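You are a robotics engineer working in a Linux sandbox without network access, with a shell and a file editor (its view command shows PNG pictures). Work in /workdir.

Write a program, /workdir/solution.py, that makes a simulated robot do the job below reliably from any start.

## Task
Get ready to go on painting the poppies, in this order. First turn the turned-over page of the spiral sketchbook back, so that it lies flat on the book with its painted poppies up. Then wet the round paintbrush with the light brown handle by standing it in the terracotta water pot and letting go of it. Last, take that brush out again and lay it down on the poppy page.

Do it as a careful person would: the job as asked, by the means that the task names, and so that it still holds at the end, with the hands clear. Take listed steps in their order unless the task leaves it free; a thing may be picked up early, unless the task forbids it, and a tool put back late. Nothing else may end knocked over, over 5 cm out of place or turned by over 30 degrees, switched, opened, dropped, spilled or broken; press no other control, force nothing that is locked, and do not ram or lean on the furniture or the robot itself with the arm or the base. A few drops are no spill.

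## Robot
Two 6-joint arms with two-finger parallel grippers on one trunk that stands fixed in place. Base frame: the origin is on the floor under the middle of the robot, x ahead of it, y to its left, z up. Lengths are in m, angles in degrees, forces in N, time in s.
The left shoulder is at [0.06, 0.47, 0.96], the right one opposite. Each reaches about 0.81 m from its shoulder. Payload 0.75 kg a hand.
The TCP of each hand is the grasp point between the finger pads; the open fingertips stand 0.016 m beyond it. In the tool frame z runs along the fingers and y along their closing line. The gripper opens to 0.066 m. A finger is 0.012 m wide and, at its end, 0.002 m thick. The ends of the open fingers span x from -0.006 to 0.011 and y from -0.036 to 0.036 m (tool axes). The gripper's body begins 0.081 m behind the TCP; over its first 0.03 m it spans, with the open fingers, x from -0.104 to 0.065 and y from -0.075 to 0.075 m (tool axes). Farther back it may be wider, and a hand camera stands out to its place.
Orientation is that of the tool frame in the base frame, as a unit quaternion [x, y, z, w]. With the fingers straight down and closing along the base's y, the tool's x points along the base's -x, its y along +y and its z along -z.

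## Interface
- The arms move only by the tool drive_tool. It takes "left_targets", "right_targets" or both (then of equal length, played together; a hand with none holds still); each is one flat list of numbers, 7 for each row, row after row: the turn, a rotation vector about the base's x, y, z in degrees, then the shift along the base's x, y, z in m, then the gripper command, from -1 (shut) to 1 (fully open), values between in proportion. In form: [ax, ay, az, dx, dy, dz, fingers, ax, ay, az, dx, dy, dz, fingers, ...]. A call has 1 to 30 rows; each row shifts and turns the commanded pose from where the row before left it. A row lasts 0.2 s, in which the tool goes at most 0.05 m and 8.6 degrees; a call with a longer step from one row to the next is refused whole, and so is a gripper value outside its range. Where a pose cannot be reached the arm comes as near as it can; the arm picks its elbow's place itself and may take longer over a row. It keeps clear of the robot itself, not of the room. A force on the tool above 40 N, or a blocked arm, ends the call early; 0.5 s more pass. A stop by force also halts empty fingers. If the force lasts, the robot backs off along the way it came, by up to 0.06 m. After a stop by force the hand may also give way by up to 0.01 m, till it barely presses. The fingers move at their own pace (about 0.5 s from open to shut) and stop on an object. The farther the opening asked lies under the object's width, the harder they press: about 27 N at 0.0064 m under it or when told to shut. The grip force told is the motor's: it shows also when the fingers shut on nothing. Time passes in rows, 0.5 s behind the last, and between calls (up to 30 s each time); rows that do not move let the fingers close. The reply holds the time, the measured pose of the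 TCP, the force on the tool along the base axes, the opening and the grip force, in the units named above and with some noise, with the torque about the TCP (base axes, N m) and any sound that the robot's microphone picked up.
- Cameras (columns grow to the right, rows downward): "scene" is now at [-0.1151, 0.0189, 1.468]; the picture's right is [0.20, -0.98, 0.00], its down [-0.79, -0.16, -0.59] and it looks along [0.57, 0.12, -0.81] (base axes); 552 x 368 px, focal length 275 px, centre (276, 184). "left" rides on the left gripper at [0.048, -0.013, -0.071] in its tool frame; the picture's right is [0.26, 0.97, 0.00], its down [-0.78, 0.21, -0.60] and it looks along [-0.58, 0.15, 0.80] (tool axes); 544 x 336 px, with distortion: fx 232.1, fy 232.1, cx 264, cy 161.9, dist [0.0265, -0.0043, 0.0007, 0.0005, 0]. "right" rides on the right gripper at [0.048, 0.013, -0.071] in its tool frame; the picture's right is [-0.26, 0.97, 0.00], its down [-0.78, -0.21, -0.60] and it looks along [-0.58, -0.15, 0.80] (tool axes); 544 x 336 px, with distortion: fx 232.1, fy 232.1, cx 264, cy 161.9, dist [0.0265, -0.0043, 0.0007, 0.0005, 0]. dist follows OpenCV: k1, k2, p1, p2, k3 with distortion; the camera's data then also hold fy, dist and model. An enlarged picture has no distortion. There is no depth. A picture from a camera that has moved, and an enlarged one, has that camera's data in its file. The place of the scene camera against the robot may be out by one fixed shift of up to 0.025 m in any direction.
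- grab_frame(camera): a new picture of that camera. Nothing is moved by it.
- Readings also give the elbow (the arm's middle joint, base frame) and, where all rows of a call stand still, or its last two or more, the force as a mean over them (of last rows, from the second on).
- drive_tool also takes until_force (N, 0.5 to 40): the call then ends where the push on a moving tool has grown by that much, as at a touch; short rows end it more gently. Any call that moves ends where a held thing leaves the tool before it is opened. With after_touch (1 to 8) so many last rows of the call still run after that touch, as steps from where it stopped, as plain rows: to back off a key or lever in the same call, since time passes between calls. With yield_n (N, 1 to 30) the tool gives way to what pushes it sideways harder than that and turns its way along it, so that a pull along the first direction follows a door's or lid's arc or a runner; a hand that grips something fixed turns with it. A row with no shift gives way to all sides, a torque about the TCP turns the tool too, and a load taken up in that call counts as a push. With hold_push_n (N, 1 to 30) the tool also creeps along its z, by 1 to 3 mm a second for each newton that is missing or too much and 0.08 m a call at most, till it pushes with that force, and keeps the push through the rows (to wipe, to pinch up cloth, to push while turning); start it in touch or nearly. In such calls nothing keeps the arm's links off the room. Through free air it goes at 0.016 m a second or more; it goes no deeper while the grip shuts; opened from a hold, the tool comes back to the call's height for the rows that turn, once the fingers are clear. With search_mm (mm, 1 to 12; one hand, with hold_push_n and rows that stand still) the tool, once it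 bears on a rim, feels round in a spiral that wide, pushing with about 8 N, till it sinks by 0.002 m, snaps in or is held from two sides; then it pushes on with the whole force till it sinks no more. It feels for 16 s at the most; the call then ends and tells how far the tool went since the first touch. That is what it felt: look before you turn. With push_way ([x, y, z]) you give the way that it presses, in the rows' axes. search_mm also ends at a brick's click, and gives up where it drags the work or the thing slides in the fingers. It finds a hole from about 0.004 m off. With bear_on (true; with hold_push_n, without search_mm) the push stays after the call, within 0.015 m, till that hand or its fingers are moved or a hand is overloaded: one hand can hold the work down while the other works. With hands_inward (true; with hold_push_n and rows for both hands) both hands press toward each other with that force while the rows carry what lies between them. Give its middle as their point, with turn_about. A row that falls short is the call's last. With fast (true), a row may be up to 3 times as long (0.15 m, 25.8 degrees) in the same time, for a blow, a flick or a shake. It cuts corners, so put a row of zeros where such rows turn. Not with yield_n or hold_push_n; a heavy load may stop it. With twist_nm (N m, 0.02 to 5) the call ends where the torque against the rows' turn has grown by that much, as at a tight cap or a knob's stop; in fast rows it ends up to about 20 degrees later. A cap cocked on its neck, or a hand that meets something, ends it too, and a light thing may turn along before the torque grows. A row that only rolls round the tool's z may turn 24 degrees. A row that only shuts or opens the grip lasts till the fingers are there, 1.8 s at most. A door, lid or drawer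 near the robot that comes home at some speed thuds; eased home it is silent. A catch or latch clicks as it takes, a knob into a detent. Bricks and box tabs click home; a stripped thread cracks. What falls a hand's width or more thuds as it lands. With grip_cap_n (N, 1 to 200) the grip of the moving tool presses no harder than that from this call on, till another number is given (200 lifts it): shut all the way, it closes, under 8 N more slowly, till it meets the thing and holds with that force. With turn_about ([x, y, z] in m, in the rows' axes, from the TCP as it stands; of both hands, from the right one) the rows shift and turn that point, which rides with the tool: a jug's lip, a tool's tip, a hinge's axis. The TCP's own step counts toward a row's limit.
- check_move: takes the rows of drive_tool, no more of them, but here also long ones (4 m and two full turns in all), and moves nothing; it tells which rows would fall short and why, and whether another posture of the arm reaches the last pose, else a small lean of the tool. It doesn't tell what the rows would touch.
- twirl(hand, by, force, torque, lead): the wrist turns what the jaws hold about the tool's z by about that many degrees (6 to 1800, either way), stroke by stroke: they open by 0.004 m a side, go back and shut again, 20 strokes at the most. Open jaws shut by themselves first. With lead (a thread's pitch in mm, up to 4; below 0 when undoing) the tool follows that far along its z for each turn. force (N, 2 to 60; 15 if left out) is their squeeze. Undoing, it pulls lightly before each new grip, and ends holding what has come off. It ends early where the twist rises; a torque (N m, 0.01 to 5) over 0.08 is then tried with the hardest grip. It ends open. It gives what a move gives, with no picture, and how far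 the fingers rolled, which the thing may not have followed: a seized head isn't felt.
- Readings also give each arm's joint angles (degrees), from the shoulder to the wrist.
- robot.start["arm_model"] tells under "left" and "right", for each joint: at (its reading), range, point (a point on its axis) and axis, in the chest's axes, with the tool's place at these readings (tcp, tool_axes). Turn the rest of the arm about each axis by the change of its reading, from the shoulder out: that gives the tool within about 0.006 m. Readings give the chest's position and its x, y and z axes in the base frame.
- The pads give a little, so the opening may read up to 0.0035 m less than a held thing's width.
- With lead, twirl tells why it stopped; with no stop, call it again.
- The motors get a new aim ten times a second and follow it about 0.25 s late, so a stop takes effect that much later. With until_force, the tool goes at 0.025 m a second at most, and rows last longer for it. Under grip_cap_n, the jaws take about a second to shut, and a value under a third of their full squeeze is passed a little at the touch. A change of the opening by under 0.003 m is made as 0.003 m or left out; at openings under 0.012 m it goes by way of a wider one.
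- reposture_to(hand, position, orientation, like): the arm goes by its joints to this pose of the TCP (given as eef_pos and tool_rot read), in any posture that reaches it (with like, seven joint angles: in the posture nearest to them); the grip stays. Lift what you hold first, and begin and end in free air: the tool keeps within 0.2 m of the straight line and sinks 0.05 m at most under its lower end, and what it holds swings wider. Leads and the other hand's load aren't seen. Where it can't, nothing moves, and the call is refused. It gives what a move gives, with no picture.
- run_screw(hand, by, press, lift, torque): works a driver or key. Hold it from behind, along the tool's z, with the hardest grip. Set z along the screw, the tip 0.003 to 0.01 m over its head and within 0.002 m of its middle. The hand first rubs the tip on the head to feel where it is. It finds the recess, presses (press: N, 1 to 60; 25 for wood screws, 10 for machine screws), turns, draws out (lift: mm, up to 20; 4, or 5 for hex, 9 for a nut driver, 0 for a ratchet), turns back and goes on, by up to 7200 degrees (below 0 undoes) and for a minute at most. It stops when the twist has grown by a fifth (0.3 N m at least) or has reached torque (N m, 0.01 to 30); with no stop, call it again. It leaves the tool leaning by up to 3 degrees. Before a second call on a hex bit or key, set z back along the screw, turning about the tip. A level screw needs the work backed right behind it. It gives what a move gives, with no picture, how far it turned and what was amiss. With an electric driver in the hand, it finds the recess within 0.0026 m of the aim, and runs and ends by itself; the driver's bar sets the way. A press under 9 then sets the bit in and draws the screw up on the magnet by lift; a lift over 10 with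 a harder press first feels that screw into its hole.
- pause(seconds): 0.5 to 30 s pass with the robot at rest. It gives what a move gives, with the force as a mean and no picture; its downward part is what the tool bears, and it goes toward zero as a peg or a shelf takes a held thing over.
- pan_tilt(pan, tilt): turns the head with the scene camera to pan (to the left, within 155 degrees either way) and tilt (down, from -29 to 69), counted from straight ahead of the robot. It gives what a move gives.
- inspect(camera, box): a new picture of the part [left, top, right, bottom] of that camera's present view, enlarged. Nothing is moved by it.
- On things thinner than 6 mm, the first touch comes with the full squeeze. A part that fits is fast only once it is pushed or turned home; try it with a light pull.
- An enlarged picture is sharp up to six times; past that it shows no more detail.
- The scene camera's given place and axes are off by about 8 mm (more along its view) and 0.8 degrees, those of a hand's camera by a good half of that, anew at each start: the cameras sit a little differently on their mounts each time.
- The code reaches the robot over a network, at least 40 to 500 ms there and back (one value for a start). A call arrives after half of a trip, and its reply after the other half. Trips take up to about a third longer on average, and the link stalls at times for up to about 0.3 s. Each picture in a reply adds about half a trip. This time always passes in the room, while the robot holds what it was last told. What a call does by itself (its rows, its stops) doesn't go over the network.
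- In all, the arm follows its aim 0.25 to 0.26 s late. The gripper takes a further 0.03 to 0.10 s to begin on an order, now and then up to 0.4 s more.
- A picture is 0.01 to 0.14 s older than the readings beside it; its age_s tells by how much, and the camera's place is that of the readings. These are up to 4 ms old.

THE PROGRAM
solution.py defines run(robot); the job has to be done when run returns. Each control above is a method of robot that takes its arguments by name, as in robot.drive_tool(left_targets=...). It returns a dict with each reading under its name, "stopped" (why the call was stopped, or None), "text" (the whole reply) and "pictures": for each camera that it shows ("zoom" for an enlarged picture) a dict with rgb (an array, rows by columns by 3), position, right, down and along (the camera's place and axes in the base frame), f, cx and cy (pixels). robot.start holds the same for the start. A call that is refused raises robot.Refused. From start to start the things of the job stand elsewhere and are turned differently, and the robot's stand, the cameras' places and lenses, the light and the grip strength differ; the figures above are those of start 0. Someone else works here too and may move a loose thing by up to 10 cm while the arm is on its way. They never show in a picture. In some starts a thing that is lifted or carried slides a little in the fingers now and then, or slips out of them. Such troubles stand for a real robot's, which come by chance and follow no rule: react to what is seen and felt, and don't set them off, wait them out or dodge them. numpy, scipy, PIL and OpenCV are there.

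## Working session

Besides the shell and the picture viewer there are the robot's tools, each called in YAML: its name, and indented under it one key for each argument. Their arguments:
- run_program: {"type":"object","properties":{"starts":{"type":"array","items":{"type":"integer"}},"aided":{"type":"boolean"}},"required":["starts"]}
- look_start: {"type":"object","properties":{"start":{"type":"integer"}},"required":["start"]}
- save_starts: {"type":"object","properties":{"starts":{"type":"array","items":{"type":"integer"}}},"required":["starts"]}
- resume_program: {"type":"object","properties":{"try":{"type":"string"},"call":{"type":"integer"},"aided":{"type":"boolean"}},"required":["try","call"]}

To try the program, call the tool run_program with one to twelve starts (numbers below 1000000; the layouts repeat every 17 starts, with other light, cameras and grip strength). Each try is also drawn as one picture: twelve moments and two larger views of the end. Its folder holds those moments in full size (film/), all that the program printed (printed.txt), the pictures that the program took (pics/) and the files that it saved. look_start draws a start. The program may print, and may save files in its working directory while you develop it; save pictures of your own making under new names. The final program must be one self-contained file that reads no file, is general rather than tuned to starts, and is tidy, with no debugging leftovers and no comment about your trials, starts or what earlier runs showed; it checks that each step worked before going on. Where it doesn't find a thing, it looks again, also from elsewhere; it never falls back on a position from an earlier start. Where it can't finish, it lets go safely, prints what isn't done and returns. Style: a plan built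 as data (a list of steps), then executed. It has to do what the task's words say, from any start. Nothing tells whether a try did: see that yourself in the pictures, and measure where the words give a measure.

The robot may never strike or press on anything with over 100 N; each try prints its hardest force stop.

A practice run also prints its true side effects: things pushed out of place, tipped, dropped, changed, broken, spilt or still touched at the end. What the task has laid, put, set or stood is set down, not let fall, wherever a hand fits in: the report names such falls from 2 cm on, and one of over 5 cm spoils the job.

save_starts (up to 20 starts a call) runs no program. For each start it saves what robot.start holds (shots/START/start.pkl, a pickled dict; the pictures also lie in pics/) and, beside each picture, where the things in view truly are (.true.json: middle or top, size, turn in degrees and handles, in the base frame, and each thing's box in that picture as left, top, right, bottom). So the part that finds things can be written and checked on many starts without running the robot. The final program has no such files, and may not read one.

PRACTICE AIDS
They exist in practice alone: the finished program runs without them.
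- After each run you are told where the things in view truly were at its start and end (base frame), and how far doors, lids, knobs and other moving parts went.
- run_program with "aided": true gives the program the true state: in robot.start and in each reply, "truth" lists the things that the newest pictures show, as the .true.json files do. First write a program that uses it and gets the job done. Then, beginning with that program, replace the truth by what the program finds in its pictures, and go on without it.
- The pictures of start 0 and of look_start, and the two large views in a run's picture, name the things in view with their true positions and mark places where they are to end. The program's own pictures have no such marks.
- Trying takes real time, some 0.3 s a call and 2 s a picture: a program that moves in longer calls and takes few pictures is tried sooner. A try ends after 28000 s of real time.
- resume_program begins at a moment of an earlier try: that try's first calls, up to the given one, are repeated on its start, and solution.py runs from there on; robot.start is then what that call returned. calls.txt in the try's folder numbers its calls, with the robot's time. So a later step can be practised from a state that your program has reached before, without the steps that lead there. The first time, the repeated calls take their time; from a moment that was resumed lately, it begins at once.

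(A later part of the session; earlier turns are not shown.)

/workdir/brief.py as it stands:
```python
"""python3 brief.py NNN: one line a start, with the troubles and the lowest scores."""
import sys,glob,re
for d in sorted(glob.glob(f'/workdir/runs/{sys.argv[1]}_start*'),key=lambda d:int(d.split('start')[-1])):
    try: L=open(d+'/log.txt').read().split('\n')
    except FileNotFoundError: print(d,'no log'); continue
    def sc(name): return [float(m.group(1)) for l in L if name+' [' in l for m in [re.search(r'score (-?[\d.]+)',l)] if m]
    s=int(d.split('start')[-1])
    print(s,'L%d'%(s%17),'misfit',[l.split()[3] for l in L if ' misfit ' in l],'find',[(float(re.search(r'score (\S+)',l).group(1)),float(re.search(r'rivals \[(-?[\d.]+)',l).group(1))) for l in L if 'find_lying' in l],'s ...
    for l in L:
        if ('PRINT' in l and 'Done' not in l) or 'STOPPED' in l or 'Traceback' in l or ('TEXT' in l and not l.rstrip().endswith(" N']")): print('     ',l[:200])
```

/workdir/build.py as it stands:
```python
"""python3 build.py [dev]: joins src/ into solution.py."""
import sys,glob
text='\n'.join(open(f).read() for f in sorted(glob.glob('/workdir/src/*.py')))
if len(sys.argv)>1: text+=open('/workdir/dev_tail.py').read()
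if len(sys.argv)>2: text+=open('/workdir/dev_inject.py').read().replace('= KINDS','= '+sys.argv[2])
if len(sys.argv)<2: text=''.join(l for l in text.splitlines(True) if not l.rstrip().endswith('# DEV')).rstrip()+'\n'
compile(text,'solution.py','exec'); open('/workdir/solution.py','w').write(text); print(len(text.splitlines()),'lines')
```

```bash
cd /workdir; ls; python3 brief.py 021 | cut -c1-220 | head -120
```

```text
b_cam_old.py
brief.py
build.py
cal.pkl
collect_tail.py
dev.py
dev_inject.py
dev_tail.py
edit.py
kin.py
lib0.py
mont.py
pics
reg0.pkl
reg12.pkl
reg2.pkl
reg7.pkl
rooms.pkl
runs
shots
solution.py
src
src_v1
start0
t1.py
t10.py
t11.py
t12.py
t13.py
t14.py
t15.py
t16.py
t17.py
t18.py
t19.py
t2.py
t20.py
t21.py
t22.py
t23.py
t24.py
t25.py
t26.py
t27.py
t28.py
t29.py
t3.py
t30.py
t31.py
t32.py
t33.py
t34.py
t35.py
t36.py
t37.py
t38.py
t4.py
t5.py
t6.py
t7.py
t8.py
t9.py
view
vis.py
202 L15 misfit ['0.2763'] find [(0.627, 0.3179999887943268), (0.636, 0.2720000147819519), (0.178, 0.16500000655651093), (0.043, 0.0430000014603138), (0.179, 0.15199999511241913), (0.211, 0.1469999998807907), (0.135, 0.13
         3.7 #2   PRINT inject ('stand the brush', 8, 0.6)
       204.8 #125 PRINT Could not stand the brush in the pot and let go of it: injected drop
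206 L2 misfit ['0.2994'] find [(0.58, 0.26600000262260437), (0.581, 0.2460000067949295), (0.486, 0.20900000631809235)] stand [0.747, 0.755] held [0.465, 0.372, 0.728, 0.728, 0.611, 0.188] w ['4.1', '3.3', '3.3']
         4.0 #2   PRINT inject ('on the poppy', 'book', (-0.04, -0.06))
208 L4 misfit ['0.2516'] find [(0.552, 0.17800000309944153), (0.559, 0.18799999356269836), (0.502, 0.1459999978542328)] stand [0.699, 0.726] held [0.422, 0.195, 0.774, 0.664, 0.268] w ['3.2', '3.2', '2.9']
         3.8 #2   PRINT inject ('ready', 12, -0.5)
       159.2 #85  PRINT Could not lay the brush ready to be taken by its handle: injected drop
209 L5 misfit ['0.2802'] find [(0.625, 0.22699999809265137), (0.626, 0.22599999606609344), (0.187, 0.18000000715255737), (0.523, 0.18199999630451202)] stand [0.441, 0.741, 0.692, 0.75] held [0.573, 0.365, 0.645, 0.609, 0
         4.2 #2   PRINT inject ('stand the brush', 8, 1.0)
       218.6 #127 PRINT Could not stand the brush in the pot and let go of it: injected drop
210 L6 misfit ['0.2590'] find [(0.657, 0.289000004529953), (0.661, 0.29499998688697815), (0.601, 0.29499998688697815)] stand [0.721, 0.73] held [0.782, 0.386, 0.459, 0.646, 0.568, 0.284] w ['6.0', '3.6', '3.1']
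         3.8 #2   PRINT inject ('stand the brush', 'pot', (0.03, -0.07))
211 L7 misfit ['0.2381'] find [(0.604, 0.22699999809265137), (0.604, 0.2150000035762787), (0.612, 0.2549999952316284), (0.47, 0.17299999296665192)] stand [0.69, 0.719] held [0.675, 0.074, 0.699, 0.69, 0.081] w ['4.3', '5
         3.6 #2   PRINT inject ('ready', 12, 0.5)
       161.5 #88  PRINT Could not lay the brush ready to be taken by its handle: injected drop
212 L8 misfit ['0.2627'] find [(0.614, 0.2800000011920929), (0.617, 0.2680000066757202), (0.554, 0.20200000703334808)] stand [0.747, 0.432, 0.722] held [0.381, 0.496, 0.798, 0.688, 0.172] w ['3.4', '3.9', '3.2']
         3.7 #2   PRINT inject ('out again', 'pot brush', (0.05, 0.05))
213 L9 misfit ['0.2914'] find [(0.651, 0.30399999022483826), (0.651, 0.3100000023841858), (0.61, 0.2590000033378601)] stand [0.702, 0.692] held [0.586, 0.575, 0.746, 0.685, 0.38] w ['5.4', '3.7', '3.4']
         3.6 #2   PRINT inject ('raise', 'book', (0.05, 0.05))
214 L10 misfit ['0.3100'] find [(0.593, 0.28299999237060547), (0.597, 0.2750000059604645), (0.596, 0.26499998569488525), (0.612, 0.257999986410141)] stand [0.711, 0.727] held [0.753, 0.522, 0.872, 0.764, 0.362] w ['4.8',
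         4.2 #2   PRINT inject ('ready', 'brush', (-0.06, 0.03))
       142.3 #72  PRINT Could not lay the brush ready to be taken by its handle: the brush is not where it was
```

```bash
cd /workdir; python3 build.py; wc -l solution.py; sed -n 1,420p solution.py
```

```text
1581 lines
1581 solution.py
"""Turn the poppy page back, wet the round brush in the pot, and lay it on the page.

The left hand raises the page; the right hand brings it down and handles the brush.
Lengths are in m and angles in degrees.  A pose is a pair (position, rotation matrix)
in the base frame.
"""
from collections import namedtuple
from functools import cache, cached_property
from itertools import product
from operator import itemgetter

import cv2
import numpy as np
from scipy.optimize import least_squares
from scipy.spatial.transform import Rotation

UP = np.array([0.0, 0.0, 1.0])


class Trouble(Exception):
    """A step did not go as it should."""


# ---------------------------------------------------------------- geometry

def norm(v):
    return float(np.sqrt(np.dot(v, v)))


def unit(v):
    return np.asarray(v, float) / norm(v)


def cross(a, b):
    return np.array([a[1] * b[2] - a[2] * b[1], a[2] * b[0] - a[0] * b[2], a[0] * b[1] - a[1] * b[0]])


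def sin(angle):
    return np.sin(np.radians(angle))


def cos(angle):
    return np.cos(np.radians(angle))


def heading(angle):
    """The level unit vector (or vectors) that far to the left of straight ahead."""
    return np.stack([cos(angle), sin(angle), np.zeros(np.shape(angle))], -1)


def bearing(v):
    return np.degrees(np.arctan2(v[1], v[0]))


def wrap(angle):
    return (angle + 180) % 360 - 180


def spin(vector):
    """The rotation matrix of a rotation vector."""
    return cv2.Rodrigues(np.radians(np.asarray(vector, float)))[0]


def spin_between(start, end):
    return Rotation.from_matrix(end @ start.T).as_rotvec(degrees=True)


def angle_about(a, b, axis):
    return np.degrees(np.arctan2(cross(a, b) @ axis, a @ b - (a @ axis) * (b @ axis)))


def tool(yaw=0.0, pitch=0.0, roll=0.0):
    """Fingers down, swung forward by pitch, headed by yaw and rolled about themselves."""
    return spin([0, 0, yaw]) @ spin([0, 180 - pitch, 0]) @ spin([0, 0, roll])


def between(a, b, step, turn):
    """Evenly spaced poses after a, up to b."""
    shift, swing = b[0] - a[0], spin_between(a[1], b[1])
    n = int(max(1, np.ceil(norm(shift) / step), np.ceil(norm(swing) / turn)))
    return [(a[0] + shift * k / n, spin(swing * k / n) @ a[1]) for k in range(1, n + 1)]


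def shifted(pose, shift):
    return pose[0] + shift, pose[1]


class Kinematics:
    """One arm's six joints, from the model that the robot gives."""

    JOINTS = [0, 1, 3, 4, 5, 6]

    def __init__(self, start, side):
        model = start["arm_model"][side]
        chest, origin = np.array(start["chest axes"]).T, np.array(start["chest position"])
        self.zero = np.array(model["at"])[self.JOINTS]
        self.limits = np.array(model["range"])[self.JOINTS]
        self.points = np.array(model["point"])[self.JOINTS] @ chest.T + origin
        self.axes = np.array([unit(chest @ model["axis"][j]) for j in self.JOINTS])
        self.tcp = chest @ model["tcp"] + origin
        self.tool = Rotation.from_matrix(chest @ np.array(model["tool_axes"]).T).as_matrix()
        self.shoulder, elbow, wrist = self.points[[1, 2, 4]]
        self.upper, self.fore = elbow - self.shoulder, wrist - elbow
        self.hand = norm(self.tcp - wrist)
        self.reach = norm(self.upper) + norm(self.fore)

    def forward(self, joints):
        rot, pos = np.eye(3), np.zeros(3)
        for axis, point, angle in zip(self.axes, self.points, joints - self.zero):
            turn = spin(axis * angle)
            pos, rot = pos + rot @ (point - turn @ point), rot @ turn
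        return rot @ self.tcp + pos, rot @ self.tool

    def wrist(self, pose):
        """Where the wrist is at this pose, from the shoulder."""
        return pose[0] - self.hand * pose[1][:, 2] - self.shoulder

    def slack(self, pose):
        """How much farther the arm could stretch at this pose."""
        return self.reach - norm(self.wrist(pose))

    def inverse(self, pose):
        """The joints for a pose, elbow up and wrist bent downward; None beyond reach."""
        if self.slack(pose) <= 0:
            return None
        a, b, ax = norm(self.upper), norm(self.fore), self.axes
        wrist, wrist0 = self.wrist(pose), self.upper + self.fore
        inner = np.degrees(np.arccos(np.clip(
            (a * a + b * b - np.array([wrist0 @ wrist0, wrist @ wrist])) / (2 * a * b), -1, 1)))
        base = angle_about(wrist0, wrist, ax[0])
        elbow = np.sign(angle_about(self.upper, self.fore, ax[2])) * (inner[0] - inner[1])
        turn1, turn3 = spin(ax[0] * base), spin(ax[2] * elbow)
        lift = angle_about(self.upper + turn3 @ self.fore, turn1.T @ wrist, ax[1])
        rest = (turn1 @ spin(ax[1] * lift) @ turn3).T @ pose[1] @ self.tool.T
        bent = angle_about(ax[3], ax[5], ax[4])
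        bend = np.sign(bent) * np.degrees(np.arccos(np.clip(rest @ ax[5] @ ax[3], -1, 1))) - bent
        turn5 = spin(ax[4] * bend)
        twist = angle_about(turn5 @ ax[5], rest @ ax[5], ax[3])
        roll = angle_about(ax[4], (spin(ax[3] * twist) @ turn5).T @ rest @ ax[4], ax[5])
        return wrap(self.zero + [base, lift, elbow, twist, bend, roll])


# ---------------------------------------------------------------- the arms

FULL_OPENING = 0.066


class Arm:
    """Drives one arm.  Its poses are the true ones: readings corrected by the joints' offsets."""

    FRICTION = np.array([0.15, 1.1, 0.55, 0.2, 0.25, 0.25])  # how far each joint trails its aim

    def __init__(self, robot, side):
        self.robot, self.side = robot, side
        self.kin = Kinematics(robot.start, side)
        self.offsets = np.zeros(6)
        self.grip = 1.0
        self.shunned = []  # poses from which something has gone wrong
        self._read(robot.start)
        self._aim_at(self.reading)

    def _read(self, reply):
        def get(name):
            return np.array(reply[f"{self.side}_{name}"])
        self.reading = get("eef_pos"), Rotation.from_quat(get("tool_rot")).as_matrix()
        self.joints, self.width = get("joint angles")[Kinematics.JOINTS], float(get("width"))

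    def _aim_at(self, pose):
        """Note that the robot now aims at this pose."""
        self.aim, self.goal, self.lead = pose, self.joints, np.zeros(6)

    def corrected(self, pose, joints, offsets):
        """Where something on the hand is that is read at pose."""
        read, true = self.kin.forward(joints), self.kin.forward(joints + offsets)
        turn = true[1] @ read[1].T
        return true[0] + turn @ (pose[0] - read[0]), turn @ pose[1]

    @property
    def pose(self):
        return self.corrected(self.reading, self.joints, self.offsets)

    def ease(self, poses):
        """How well the arm gets through these poses: under 0 not at all, from 1 on easily."""
        worst, last = 1.0, None
        for pose in poses:
            joints = self.kin.inverse(pose)
            if joints is None:
                return -1.0
            joints = joints - self.offsets
            room = np.minimum(joints - self.kin.limits[:, 0], self.kin.limits[:, 1] - joints).min()
            worst = min(worst, (self.kin.slack(pose) - 0.004) / 0.02, (room - 5) / 10, (joints[4] - 13) / 15)
            if worst < 0 or (last is not None and np.abs(joints - last).max() > 120):
                return -1.0
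            last = joints
        return worst

    def _joints_for(self, pose):
        joints = self.kin.inverse(pose)
        if joints is None:
            raise Trouble("a pose is out of reach")
        return joints - self.offsets

    def _play(self, aims, still=1):
        rows = []
        for aim in aims:
            for part in between(self.aim, aim, 0.045, 8.0):
                rows.append([*spin_between(self.aim[1], part[1]), *(part[0] - self.aim[0]), self.grip])
                self.aim = part
        rows += [[0.0] * 6 + [self.grip]] * still
        for first in range(0, len(rows), 30):
            flat = [float(value) for row in rows[first:first + 30] for value in row]
            reply = self.robot.drive_tool(**{f"{self.side}_targets": flat})
            self._read(reply)
            if reply["stopped"] or "out of reach" in reply["text"]:
                self._aim_at(self.reading)
                raise Trouble(f"the {self.side} arm did not get through: {reply['stopped'] or 'out of reach'}")

    def _move(self, way, still=1):
        """Take the joints through these readings, each aimed ahead by its sag and its friction."""
        aims = []
        for goal in way:
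            self.lead = np.clip(self.lead + 10 * (goal - self.goal),
                                np.minimum(-self.FRICTION, self.lead), np.maximum(self.FRICTION, self.lead))
            self.goal, lever = goal, norm(self.kin.wrist(self.kin.forward(goal))[:2])
            aims.append(self.kin.forward(goal + self.lead - [0, 0.45 + 2.3 * lever, 0.35, 0, 0, 0]))
        self._play(aims, still)

    def park(self, pose):
        """Go to a pose in free air, after which the robot's aim is known exactly."""
        like = np.insert(self.kin.inverse(pose), 2, 0.0)
        self._read(self.robot.reposture_to(hand=self.side, position=pose[0].tolist(), like=like.tolist(),
                                           orientation=Rotation.from_matrix(pose[1]).as_quat().tolist()))
        self._aim_at(pose)

    def follow(self, poses, step=0.02):
        """Go through the poses along straight lines."""
        path = [self.kin.forward(self.goal + self.offsets)]
        for pose in poses:
            path += between(path[-1], pose, step, 5.0)
        self._move([self._joints_for(pose) for pose in path[1:]])

    def travel(self, pose, clear):
        """Swing the joints to a pose, raised at the shoulder until clear approves of the way."""
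        start, end = self.joints, self._joints_for(pose)
        count = int(max(2, np.abs(end - start).max() / 6, norm(pose[0] - self.pose[0]) / 0.03))
        for rise in range(0, 40, 2):
            way = np.linspace(start, end, count + 1) - [0, rise, 0, 0, 0, 0]
            if clear([self.kin.forward(joints + self.offsets) for joints in way]):
                self.goal, self.lead = start, np.zeros(6)
                return self._move([*way, end])
        raise Trouble("the arm finds no clear way")

    def settle(self, pose, within=0.002):
        """Make up for what is left of the joints' lag, until the hand stands at the pose."""
        self.goal = self._joints_for(pose)
        for _ in range(4):
            if norm(pose[0] - self.pose[0]) < within and norm(spin_between(pose[1], self.pose[1])) < 1:
                return
            miss = self.goal - self.joints
            pushed = np.clip(self.lead + 0.8 * miss, -self.FRICTION - 1, self.FRICTION + 1)
            self.lead = np.clip(self.lead + 5 * miss, np.minimum(-self.FRICTION, pushed), np.maximum(self.FRICTION, pushed))
            self._move([self.goal])

    def touch_down(self, pose):
        """Sink in short steps until the hand meets what it should at pose, and rest lightly on that."""
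        aimed = 0.018
        self.follow([shifted(pose, aimed * UP)], step=0.015)
        heights = [np.inf, np.inf, self.pose[0][2] - pose[0][2]]
        while heights[-3] - heights[-1] > 0.0015 and heights[-1] > -0.012:
            aimed -= np.clip(heights[-1] - 0.007, 0.0025, 0.005)
            self._move([self._joints_for(shifted(pose, aimed * UP))], still=0)
            heights.append(self.pose[0][2] - pose[0][2])
        self.goal = self._joints_for(shifted(pose, (aimed + 0.003) * UP))
        self._move([self.goal], still=0)
        if heights[-1] > 0.007:
            raise Trouble("the hand meets something on its way down")

    def open_to(self, width):
        self.grip = min(2 * width / FULL_OPENING - 1, 1.0)
        self._play([], still=2)

    def wait(self, seconds):
        self._read(self.robot.pause(seconds=seconds))


# ---------------------------------------------------------------- pictures

BLACK = (-3.0, 0.0, 0.0)


def tones(rgb):
    """Log brightness, red against blue, and green against both."""
    log = np.log(rgb.astype(np.float32) + 8)
    return np.stack([log.mean(-1), log[..., 0] - log[..., 2], log[..., 1] - (log[..., 0] + log[..., 2]) / 2], -1)


def ramp(values, zero, one):
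    return np.clip((values - zero) / (one - zero), 0, 1)


def blur(image, sigma):
    return cv2.GaussianBlur(image, (0, 0), sigma)


def lookup(image, pixels, outside=0):
    flat = np.clip(pixels.reshape(-1, 2), -10, 10000).astype(np.float32)
    padded = np.zeros((-(-len(flat) // 1024), 1024, 2), np.float32)
    padded.reshape(-1, 2)[:len(flat)] = flat
    values = cv2.remap(image, padded, None, cv2.INTER_LINEAR, borderValue=outside)
    return values.reshape((-1,) + image.shape[2:])[:len(flat)].reshape(pixels.shape[:-1] + image.shape[2:])


class View:
    """A picture without distortion, and the pose of its camera (as given, and as corrected)."""

    def __init__(self, picture):
        self.rgb = np.ascontiguousarray(picture["rgb"])
        self.f = np.array([picture["f"], picture.get("fy", picture["f"])])
        self.centre = np.array([picture["cx"], picture["cy"]]) - 0.5
        if picture.get("dist") is not None:
            lens = np.array([[self.f[0], 0, self.centre[0]], [0, self.f[1], self.centre[1]], [0, 0, 1]])
            self.rgb = cv2.undistort(self.rgb, lens, np.asarray(picture["dist"], float))
        axes = np.column_stack([picture["right"], picture["down"], picture["along"]])
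        self.given = np.asarray(picture["position"], float), Rotation.from_matrix(axes).as_matrix()
        self.pos, self.rot = self.given

    @cached_property
    def tone(self):
        """The tones against those of the picture's palest parts: the table and the paper."""
        tone, pale = tones(self.rgb), self.rgb.min(-1)
        return tone - np.median(tone[pale >= np.percentile(pale, 70)], 0)

    def project(self, points):
        local = (np.asarray(points) - self.pos) @ self.rot
        return local[..., :2] / np.maximum(local[..., 2:], 1e-4) * self.f + self.centre

    def on_plane(self, pixels, height):
        flat = (np.asarray(pixels, float) - self.centre) / self.f
        rays = np.concatenate([flat, np.ones_like(flat[..., :1])], -1) @ self.rot.T
        return self.pos + rays * (height - self.pos[2]) / np.minimum(rays[..., 2:], -1e-6)

    def sample(self, points):
        """The tones in which the points show; those outside the picture are black."""
        return lookup(self.tone, self.project(points), BLACK)

    def across(self, points, along):
        """Unit vectors square to the lines of sight to the points and to a direction."""
        sideways = np.cross(points - self.pos, along)
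        return sideways / np.linalg.norm(sideways, axis=-1, keepdims=True)


CELL = 0.0015  # a pixel of the view from above


def disk(radius):
    return cv2.getStructuringElement(cv2.MORPH_ELLIPSE, (2 * int(round(radius / CELL)) + 1,) * 2)


class Overhead(View):
    """The scene camera's pictures joined into one that looks straight down on the table."""

    def __init__(self, views, area, height):
        (x0, x1), (y0, y1) = area
        eye, shape = views[0].pos, (int((x1 - x0) / CELL), int((y1 - y0) / CELL))
        super().__init__(dict(rgb=np.zeros(shape + (3,), np.float32), position=eye, f=(eye[2] - height) / CELL,
                              cx=(y1 - eye[1]) / CELL, cy=(x1 - eye[0]) / CELL,
                              right=[0, -1, 0], down=[-1, 0, 0], along=[0, 0, -1]))
        self.height = height
        self.points = self.on_plane(np.indices(shape)[::-1].transpose(1, 2, 0), height)
        weights = np.zeros(shape, np.float32)
        for view in views:
            inner = np.pad(np.ones(np.subtract(view.rgb.shape[:2], 4), np.uint8), 2)
            pixels = view.project(self.points)
            weight = lookup(np.minimum(cv2.distanceTransform(inner, cv2.DIST_C, 3), 10), pixels)
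            self.rgb += lookup(view.rgb, pixels) * weight[..., None]
            weights += weight
        self.rgb /= np.maximum(weights, 1e-6)[..., None]
        self.seen = weights > 0.5

    @cached_property
    def things(self):
        """Where something bulky hides the pale table, or the table ends."""
        tone = blur(self.tone, 1)
        odd = ((tone[..., 0] < -0.55) | (tone[..., 1] > 0.35) | (tone[..., 2] < -0.14)).astype(np.uint8)
        odd = cv2.morphologyEx(odd, cv2.MORPH_CLOSE, disk(0.003))
        bulky = cv2.morphologyEx(odd, cv2.MORPH_OPEN, disk(0.011))
        return (odd & cv2.dilate(bulky, disk(0.012)) > 0) | ~self.seen

    def hidden(self, points):
        """The share of the points that do not show against the bare table."""
        return lookup(self.things.astype(np.float32), self.project(points), 1).mean()


def finger_mask(view):
    """The black fingers and the border of a hand camera's picture."""
    light = blur(view.rgb.max(2), 1)
    dark = cv2.morphologyEx((light < 0.42 * np.percentile(light, 85)).astype(np.uint8),
                            cv2.MORPH_OPEN, np.ones((7, 7), np.uint8))
    dark[:2] = dark[-2:] = dark[:, :2] = dark[:, -2:] = 1
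    return cv2.dilate(dark, np.ones((9, 9), np.uint8)) > 0


class Marks:
    """The paint marks on the bare table, by which a hand camera tells where it is."""

    PATCH = 12  # pixels from a mark to the edge of its patch

    def __init__(self, overhead, raised):
        self.overhead = overhead
        self.texture = self._texture(overhead.rgb, overhead.seen)
        taken = cv2.dilate((overhead.things | raised).astype(np.uint8), np.ones((2 * self.PATCH + 3,) * 2, np.uint8),
                           borderType=cv2.BORDER_CONSTANT, borderValue=1)
        strength = sum(cv2.cornerMinEigenVal(np.ascontiguousarray(self.texture[..., k]), self.PATCH)
                       for k in range(3)) * (taken == 0)
        self.cells = []
        while len(self.cells) < 700 and strength.max() > 1e-6:
            self.cells.append(cv2.minMaxLoc(strength)[3])
            cv2.circle(strength, self.cells[-1], self.PATCH, 0, -1)

    @staticmethod
```

```bash
cd /workdir; sed -n 420,800p solution.py
```

```text
    @staticmethod
    def _texture(image, seen):
        weight = seen.astype(np.float32)
        tone = tones(image) * np.float32([0.5, 1, 1.5]) * weight[..., None]
        fine, coarse = (blur(tone, sigma) / np.maximum(blur(weight, sigma), 1e-3)[..., None] for sigma in (1, 5.3))
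        return np.clip(fine - coarse, -0.12, 0.12) * weight[..., None]

    def _match(self, view, radius):
        top_view, half, reach = self.overhead, self.PATCH, int(radius / CELL)
        pixels = view.project(top_view.points)
        coarseness = ((top_view.points - view.pos) ** 2).sum(2) / (view.pos[2] - top_view.height) / view.f[0]
        seen = (lookup((~finger_mask(view)).astype(np.float32), pixels) > 0.98) & (coarseness < 0.007)
        texture = self._texture(lookup(view.rgb, pixels), seen)
        cover = cv2.blur(seen.astype(np.float32), (2 * half + 1,) * 2, borderType=cv2.BORDER_CONSTANT)
        whole = (cover > 0.9).astype(np.uint8)
        near = cv2.dilate(whole, disk(radius / 2))
        pairs = []
        for x, y in (cell for cell in self.cells if near[cell[::-1]]):
            left, top = max(x - half - reach, 0), max(y - half - reach, 0)
            fit = cv2.matchTemplate(texture[top:y + half + reach + 1, left:x + half + reach + 1],
                                    self.texture[y - half:y + half + 1, x - half:x + half + 1], cv2.TM_CCOEFF_NORMED)
            rows, columns = fit.shape
            _, best, _, (i, j) = cv2.minMaxLoc(fit, whole[top + half:, left + half:][:rows, :columns].copy())
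            if best > 0.55 and 0 < i < columns - 1 and 0 < j < rows - 1 and best >= fit[j - 1:j + 2, i - 1:i + 2].max():
                di, dj = (0.5 * (a - c) / min(a - 2 * b + c, -1e-6)
                          for a, b, c in (fit[j, i - 1:i + 2], fit[j - 1:j + 2, i]))
                pairs.append([left + half + i + di, top + half + j + dj, x, y])
        places = top_view.on_plane(np.reshape(pairs, (-1, 2, 2)), top_view.height)
        return view.project(places[:, 0]), places[:, 1]

    def locate(self, view):
        """The pixels at which a hand camera sees marks, and those marks; None if it sees too few."""
        def misses(error):
            view.pos, view.rot = start[0] + error[3:] * 0.03, spin(error[:3] * 4.5) @ start[1]
            return view.project(marks) - pixels

        start, error = (view.pos, view.rot), np.zeros(6)
        for radius, allowed in ((0.06, 4.8), (0.015, 1.8), (0.006, 1.2)):
            pixels, marks = self._match(view, radius)
            if len(marks) < 12:
                return None
            flat = view.on_plane(pixels, self.overhead.height)
            good = cv2.estimateAffine2D(np.float32(flat[:, :2]), np.float32(marks[:, :2]),
                                        ransacReprojThreshold=allowed / 400)[1].ravel() > 0
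            for _ in range(2):
                error = least_squares(lambda e: np.r_[misses(e)[good].ravel() * 2.4 / allowed, e],
                                      error, loss="cauchy").x
                good = np.linalg.norm(misses(error), axis=1) < allowed
        return (pixels[good], marks[good]) if good.sum() >= max(12, 0.6 * len(good)) else None


# The corners of the open fingertips in the tool frame, and the way each juts out in the picture.
FINGER_CORNERS = [([0.0092, -0.0333, 0.016], [0.3, -1.0]), ([0.0092, 0.0333, 0.016], [-1.0, -1.0]),
                  ([-0.0007, -0.0333, 0.016], [1.0, -0.1]), ([-0.0007, 0.0333, 0.016], [-1.0, 0.3])]

Sighting = namedtuple("Sighting", "view joints reading pixels marks")


class Eyes:
    """The scene camera and the working hand's camera, brought into line with that arm."""

    # Expected errors: joints, hand camera (turn, shift), scene camera (turn, shift), table height.
    SPREAD = np.repeat([2.0, 0.5, 0.004, 0.8, 0.016, 0.03], [6, 3, 3, 3, 3, 1])
    PLAY = np.repeat([0.2, 0.001], 3)  # what the hand's pose may be off by besides, at each sighting

    def __init__(self, robot, arm):
        self.robot, self.arm = robot, arm
        self.errors = np.zeros(len(self.SPREAD))
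        self.wide = None

    def aim_head(self, pan, tilt):
        self.robot.pan_tilt(pan=pan, tilt=tilt)
        self.wide = View(self.robot.grab_frame(camera="scene")["pictures"]["scene"])

    def place_scene(self, view, errors=None):
        errors = self.errors if errors is None else errors
        view.pos, view.rot = view.given[0] + errors[15:18], spin(errors[12:15]) @ view.given[1]
        return view

    def place_hand(self, view, joints, errors=None):
        errors = self.errors if errors is None else errors
        pos, rot = view.given
        view.pos, view.rot = self.arm.corrected((pos + rot @ errors[9:12], rot @ spin(errors[6:9])), joints, errors[:6])
        return view

    def _zoom(self, camera, wide, pixels, least):
        """An enlarged picture of a camera's view that holds these pixels."""
        size = np.array(wide.rgb.shape[1::-1], float)
        low, high = np.clip(pixels.min(0), 0, size), np.clip(pixels.max(0), 0, size)
        half = size / 2 * min(max(((high - low) / size).max(), least), 1.0)
        middle = np.clip((low + high) / 2, half, size - half)
        box = [int(round(value)) for value in (*(middle - half), *(middle + half))]
        return View(self.robot.inspect(camera=camera, box=box)["pictures"]["zoom"])

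    def scene(self, centre, radius):
        """The scene camera's enlarged picture of a ball of room."""
        wide = self.place_scene(self.wide)
        rim = centre + radius * np.vstack([wide.rot.T[:2], -wide.rot.T[:2]])
        return self.place_scene(self._zoom("scene", wide, wide.project(rim), 1 / 6))

    def scene_tiles(self, area, height):
        """Enlarged pictures of the scene camera that cover a level area."""
        wide = self.place_scene(self.wide)
        size = np.array(wide.rgb.shape[1::-1], float)
        corners = np.clip(wide.project([[x, y, height] for x, y in product(*area)]), 0, size)
        low, high = corners.min(0), corners.max(0)
        counts = np.ceil((high - low) / (size * wide.f[0] / 800)).astype(int)
        span = (high - low) / counts
        return [self.place_scene(self._zoom("scene", wide, low + span * [[i - 0.03, j - 0.03], [i + 1.03, j + 1.03]], 1 / 6))
                for i, j in product(*map(range, counts))]

    def hand(self):
        view = View(self.robot.grab_frame(camera=self.arm.side)["pictures"][self.arm.side])
        return self.place_hand(view, self.arm.joints)

    @staticmethod
    def _in_tool(sighting, errors):
        """The sighting's view, its camera placed in the tool frame."""
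        view, (tcp, axes) = sighting.view, sighting.reading
        pos, rot = view.given
        view.pos, view.rot = axes.T @ (pos + rot @ errors[9:12] - tcp), axes.T @ rot @ spin(errors[6:9])
        return view

    def _finger_pixels(self, sightings):
        """Where the fingertips' corners show, in the outline that is dark in all the pictures."""
        light = np.max([s.view.rgb.max(2) / np.percentile(s.view.rgb.max(2), 85) for s in sightings], 0)
        light = cv2.resize(np.float32(light), None, fx=4, fy=4, interpolation=cv2.INTER_CUBIC)
        _, labels, sizes, _ = cv2.connectedComponentsWithStats((light < 0.63).astype(np.uint8))
        dark = (np.argwhere((light < 0.63) & (sizes[labels, cv2.CC_STAT_AREA] > 50000))[:, ::-1] + 0.5) / 4 - 0.5
        view, found = self._in_tool(sightings[0], 0 * self.errors), []
        for corner, way in FINGER_CORNERS:
            pixel = view.project(corner) if len(found) < 2 else (
                found[-2] + view.project(corner) - view.project(FINGER_CORNERS[len(found) - 2][0]))
            for radius in ((45, 10) if len(found) < 2 else (10,)):
                near = dark[np.linalg.norm(dark - pixel, axis=1) < radius]
                pixel = near[np.argmax(near @ way)] if len(near) else pixel
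            found.append(pixel)
        return np.array(found)

    def calibrate(self, sightings, height):
        """Fit all the errors to the sightings; gives the table's height, or None if they do not agree."""
        fingers, corners = self._finger_pixels(sightings), np.array([c for c, _ in FINGER_CORNERS])
        scene, count = self.wide, len(self.SPREAD)
        scene.pos, scene.rot = scene.given
        in_scene = [scene.project(s.marks) for s in sightings]

        def misses(scaled):
            errors = scaled[:count] * self.SPREAD
            self.place_scene(scene, errors)
            parts = [np.mean([self._in_tool(s, errors).project(corners) for s in sightings], 0) - fingers]
            for sighting, pixels, play in zip(sightings, in_scene, scaled[count:].reshape(-1, 6) * self.PLAY):
                view = self.place_hand(sighting.view, sighting.joints, errors)
                view.pos, view.rot = view.pos + play[3:], spin(play[:3]) @ view.rot
                parts.append(view.project(scene.on_plane(pixels, height + errors[18])) - sighting.pixels)
            return np.concatenate(parts).ravel()

        fit = least_squares(lambda scaled: np.r_[misses(scaled) / 0.7, scaled], np.zeros(count + 6 * len(sightings)))
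        misfit = np.sqrt(np.mean(misses(fit.x) ** 2))
        if misfit > 0.6 or np.abs(fit.x[:count]).max() > 5:
            return None
        self.errors = fit.x[:count] * self.SPREAD
        self.arm.offsets = self.errors[:6]
        return height + self.errors[18]


# ---------------------------------------------------------------- finding things

def climb(score, start, spread, rounds=9, count=400):
    """The parameters near start that score best, and their score; score rates many sets at once."""
    random = np.random.default_rng(0)
    best, spread = np.array(start, float), np.array(spread, float)
    for _ in range(rounds):
        tries = np.vstack([best, best + spread * random.standard_normal((count, len(best)))])
        scores = score(tries)
        best, spread = tries[scores.argmax()], 0.68 * spread
    return best, float(scores.max())


def best_strokes(overhead, image, rate, height, count):
    """The places and headings of the best-rated straight things in an image like the overhead view.

    rate gets the image turned so that the heading runs to the right, and gives a rating of each
    pixel for that heading, and maybe one for the opposite heading.
    """
    size, found = int(np.hypot(*image.shape[:2])), []
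    for angle in range(0, 180, 3):
        turn = cv2.getRotationMatrix2D((image.shape[1] / 2, image.shape[0] / 2), -90 - angle, 1)
        turn[:, 2] += size / 2 - np.array(image.shape[1::-1]) / 2
        for side, rating in enumerate(rate(cv2.warpAffine(image, turn, (size, size)))):
            _, best, _, pixel = cv2.minMaxLoc(rating)
            place = overhead.on_plane(cv2.invertAffineTransform(turn) @ [*pixel, 1], height)
            found.append((best, place, angle + 180 * side))
    chosen = []
    for _, place, angle in sorted(found, key=itemgetter(0), reverse=True):
        if all(norm(place - other) > 0.02 or abs(wrap(angle - way)) > 15 for other, way in chosen):
            chosen.append((place, angle))
    return chosen[:count]


def box_mean(image, length, width=CELL):
    return cv2.blur(image, (int(length / CELL) | 1, int(width / CELL) | 1))


def moved(image, right=0.0, down=0.0):
    """Each pixel takes the value of the one that far to its right and below it."""
    return np.roll(image, (-round(down / CELL), -round(right / CELL)), (0, 1))


class Book(namedtuple("Book", "hinge yaw angle")):
    """The middle of the spiral's axis, the heading from there across the book, and the page's turn."""

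    LENGTH, WIDTH, PAGE, PITCH = 0.297, 0.2115, 0.217, 0.0127
    AXIS, TOP = 0.011, 0.0145  # above the table
    OFF_AXIS = 0.004  # of the page's plane

    @property
    def along(self):
        """The way along the spiral that leads away from the robot."""
        way = heading(self.yaw + 90)
        return way * np.sign(way[0])

    def outward(self, angle):
        """The way from the spiral to the page's free edge, with the page turned by angle."""
        return np.multiply.outer(cos(angle), heading(self.yaw)) + np.multiply.outer(sin(angle), UP)

    def point(self, out, along, angle=0.0):
        """A point of the page when it is turned by angle."""
        return (self.hinge + np.multiply.outer(out, self.outward(angle)) + np.multiply.outer(along, self.along)
                + self.OFF_AXIS * self.outward(angle + 90))

    def covers(self, points, margin=0.0):
        out, along = (points - self.hinge) @ heading(self.yaw), (points - self.hinge) @ self.along
        return (np.abs(along) < self.LENGTH / 2 + margin) & (out > -0.012 - margin) & (out < self.PAGE + margin)

    def distance(self, points):
        """How far the points are from the book and from its page."""
        def from_sheet(angle, below):
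            axes = np.column_stack([self.outward(angle), self.along, self.outward(angle + 90)])
            local = (points - self.point(0, 0, angle)) @ axes
            nearest = np.clip(local, [-0.012, -self.LENGTH / 2, -below], [self.PAGE, self.LENGTH / 2, 0])
            return np.linalg.norm(local - nearest, axis=-1)
        return np.minimum(from_sheet(0.0, self.TOP), from_sheet(self.angle, 0.0))


def outline_score(view, hinge, yaw, angle, width):
    """How clearly a sheet's three free edges show; hinge, yaw and angle hold many cases."""
    outs, alongs, half = np.linspace(0.025, width - 0.008, 14), np.linspace(-0.14, 0.14, 14), Book.LENGTH / 2
    ones, zeros = np.ones(14), np.zeros(14)
    edge = np.column_stack([np.r_[outs, outs, width * ones], np.r_[half * ones, -half * ones, alongs]])
    normal = np.column_stack([np.r_[zeros, zeros, ones], np.r_[ones, -ones, zeros]])
    outward = cos(angle)[:, None] * heading(yaw) + sin(angle)[:, None] * UP
    face = -sin(angle)[:, None] * heading(yaw) + cos(angle)[:, None] * UP
    axes, origin = np.stack([outward, heading(yaw + 90)], 1), (hinge + Book.OFF_AXIS * face)[:, None]
    total = 0
    for step in (0.0015, 0.004):
        inside, outside = (view.sample(origin + (edge + side * step * normal) @ axes) for side in (-1, 1))
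        step_up = np.linalg.norm((inside - outside) * [1, 1, 2], axis=-1)
        total += (step_up / (step_up + 0.08) * ramp(inside[..., 0], -0.7, -0.35)).mean(1) / 2
    return total


def spiral_score(view, book):
    """How clearly the spiral's rings show: the light differs more over half their pitch than over a whole one."""
    out, along = np.meshgrid(np.linspace(-0.006, 0.012, 7), np.arange(-0.14, 0.128, 0.002))
    a, b, c = (view.sample(book.point(out, along + share * Book.PITCH))[..., 0] for share in (0, 0.5, 1))
    return float(np.mean((np.abs(a - b) + np.abs(b - c)) / 2 - np.abs(a - c)))


def poppy_share(view, book):
    """The share of the book's top that shows red."""
    out, along = np.meshgrid(np.linspace(0.02, 0.2, 60), np.linspace(-0.135, 0.135, 80))
    tone = view.sample(book.point(out, along))
    return float(np.mean((tone[..., 1] > 0.35) & (tone[..., 2] < -0.15)))


def find_book(overhead, unseen=None):
    """The sketchbook by its spiral and its edges; None if it does not show.

    Where the page is hidden or seen edge-on, it is taken to be turned by the angle unseen, if one is given.
    """
    def rate(wire):
        stripe = box_mean(wire, 0.28, 0.018)
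        return [stripe - np.maximum(moved(stripe, down=0.026), moved(stripe, down=-0.026))]

    def hinges(tries):
        return np.column_stack([tries[:, :2], np.full(len(tries), overhead.height + Book.AXIS)])

    def book_of(values):
        return Book(hinges(np.array([values]))[0], wrap(values[2]), values[3])

    def shut(tries):
        return outline_score(overhead, hinges(tries), tries[:, 2], 0 * tries[:, 2], Book.WIDTH)

    def turned(tries):
        return shut(tries) + outline_score(overhead, hinges(tries), tries[:, 2], tries[:, 3], Book.PAGE)

    light = np.ascontiguousarray(overhead.tone[..., 0])
    paper = cv2.morphologyEx(light, cv2.MORPH_CLOSE, disk(0.012))
    wire = np.clip(paper - light, 0, 0.6) * (paper > -0.4)
    fits = []
    for (place, angle), side in product(best_strokes(overhead, wire, rate, overhead.height + Book.TOP, 3), (90, -90)):
        tries = np.array([[*(place + along * heading(angle) + out * heading(angle + side))[:2], angle + side + slew]
                          for along in np.arange(-0.06, 0.061, 0.004) for out in np.arange(-0.012, 0.013, 0.003)
                          for slew in (-3, -1.5, 0, 1.5, 3)])
        best, score = climb(shut, tries[shut(tries).argmax()], [0.002, 0.002, 0.7], rounds=6, count=200)
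        fits.append((score * (spiral_score(overhead, book_of([*best, 0.0])) > 0.1), [*best, 0.0]))
    score, best = max(fits)
    if score < 0.55:
        return None
    if unseen == 0 or poppy_share(overhead, book_of(best)) > 0.01:
        return book_of(best)
    tries = np.array([[*best[:3], angle] for angle in np.arange(92, 172, 0.5)])
    with_page, both = climb(turned, tries[turned(tries).argmax()], [0.001, 0.001, 0.3, 1.0], rounds=5)
    return book_of(with_page if unseen is None or both - score > 0.45 else [*best[:3], unseen])


class Pot(namedtuple("Pot", "foot")):
    """The middle of the water pot's foot."""

    PROFILE = np.array([[0.0, 0.035], [0.008, 0.043], [0.02, 0.049], [0.035, 0.051], [0.05, 0.0505],
                        [0.065, 0.048], [0.08, 0.045], [0.089, 0.047]])  # heights and radii
    HEIGHT, MOUTH, FLOOR = 0.089, 0.041, 0.009

    def distance(self, points):
        local = points - self.foot
        radius = np.interp(local[..., 2], [0.05, self.HEIGHT], [0.051, 0.047])
        return np.hypot(np.maximum(np.hypot(local[..., 0], local[..., 1]) - radius, 0),
                        np.maximum(local[..., 2] - self.HEIGHT, 0))


def terracotta(tone):
    return ramp(tone[..., 1], 0.2, 0.6) * ramp(tone[..., 2], 0.06, 0.01)


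def pot_outline(view, foot):
    """Points of the pot's outline in a view, from its foot, and the ways out of the outline there."""
    heights = np.linspace(0, Pot.PROFILE[-1, 0], 23)
    rings = (heights[:, None, None] * UP
             + np.interp(heights, *Pot.PROFILE.T)[:, None, None] * heading(np.arange(0, 360, 4))).reshape(-1, 3)
    sight = foot + Pot.HEIGHT / 2 * UP - view.pos
    first = view.across(foot, view.rot[:, 0] + 0.1 * view.rot[:, 1])
    turns = np.arange(0, 360, 7.5)[:, None]
    ways = cos(turns) * first + sin(turns) * unit(cross(sight, first))
    rays = foot + rings - view.pos
    return rings[(ways @ (rays / (rays @ sight)[:, None]).T).argmax(1)], ways


def fit_pot(views, foot, spread):
    """The pot near foot by its outline, and the share of that outline that shows."""
    def score(tries):
        feet, total = np.column_stack([tries, np.full(len(tries), foot[2])])[:, None], 0
        for view, (points, ways) in zip(views, outlines):
            for step in (0.002, 0.005):
                inside, outside = (terracotta(view.sample(feet + points + side * step * ways)) for side in (-1, 1))
                total += (inside - outside).mean(1) / 2 / len(views)
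        return total

    outlines = [pot_outline(view, foot) for view in views]
    best, share = climb(score, foot[:2], [spread, spread], count=200)
    return Pot(np.r_[best, foot[2]]), share


def find_pot(overhead):
    """The terracotta pot anywhere on the table; None if it does not show."""
    blobs = blur(terracotta(blur(overhead.tone, 1)).astype(np.float32), 0.025 / CELL)
    fits = []
    for _ in range(3):
        pixel = cv2.minMaxLoc(blobs)[3]
        cv2.circle(blobs, pixel, int(0.08 / CELL), 0, -1)
        middle = overhead.on_plane(pixel, overhead.height + Pot.HEIGHT / 2)
        fits.append(fit_pot([overhead], middle - Pot.HEIGHT / 2 * UP, 0.015))
    pot, share = max(fits, key=itemgetter(1))
    return pot if share > 0.5 else None


# A part of the brush: from where to where it runs, its radius, and the range of its tones in light and shade.
Band = namedtuple("Band", "start end radius low high")


class Brush(namedtuple("Brush", "tip way")):
    """The tip of the bristles, and the way from there along the handle."""
```

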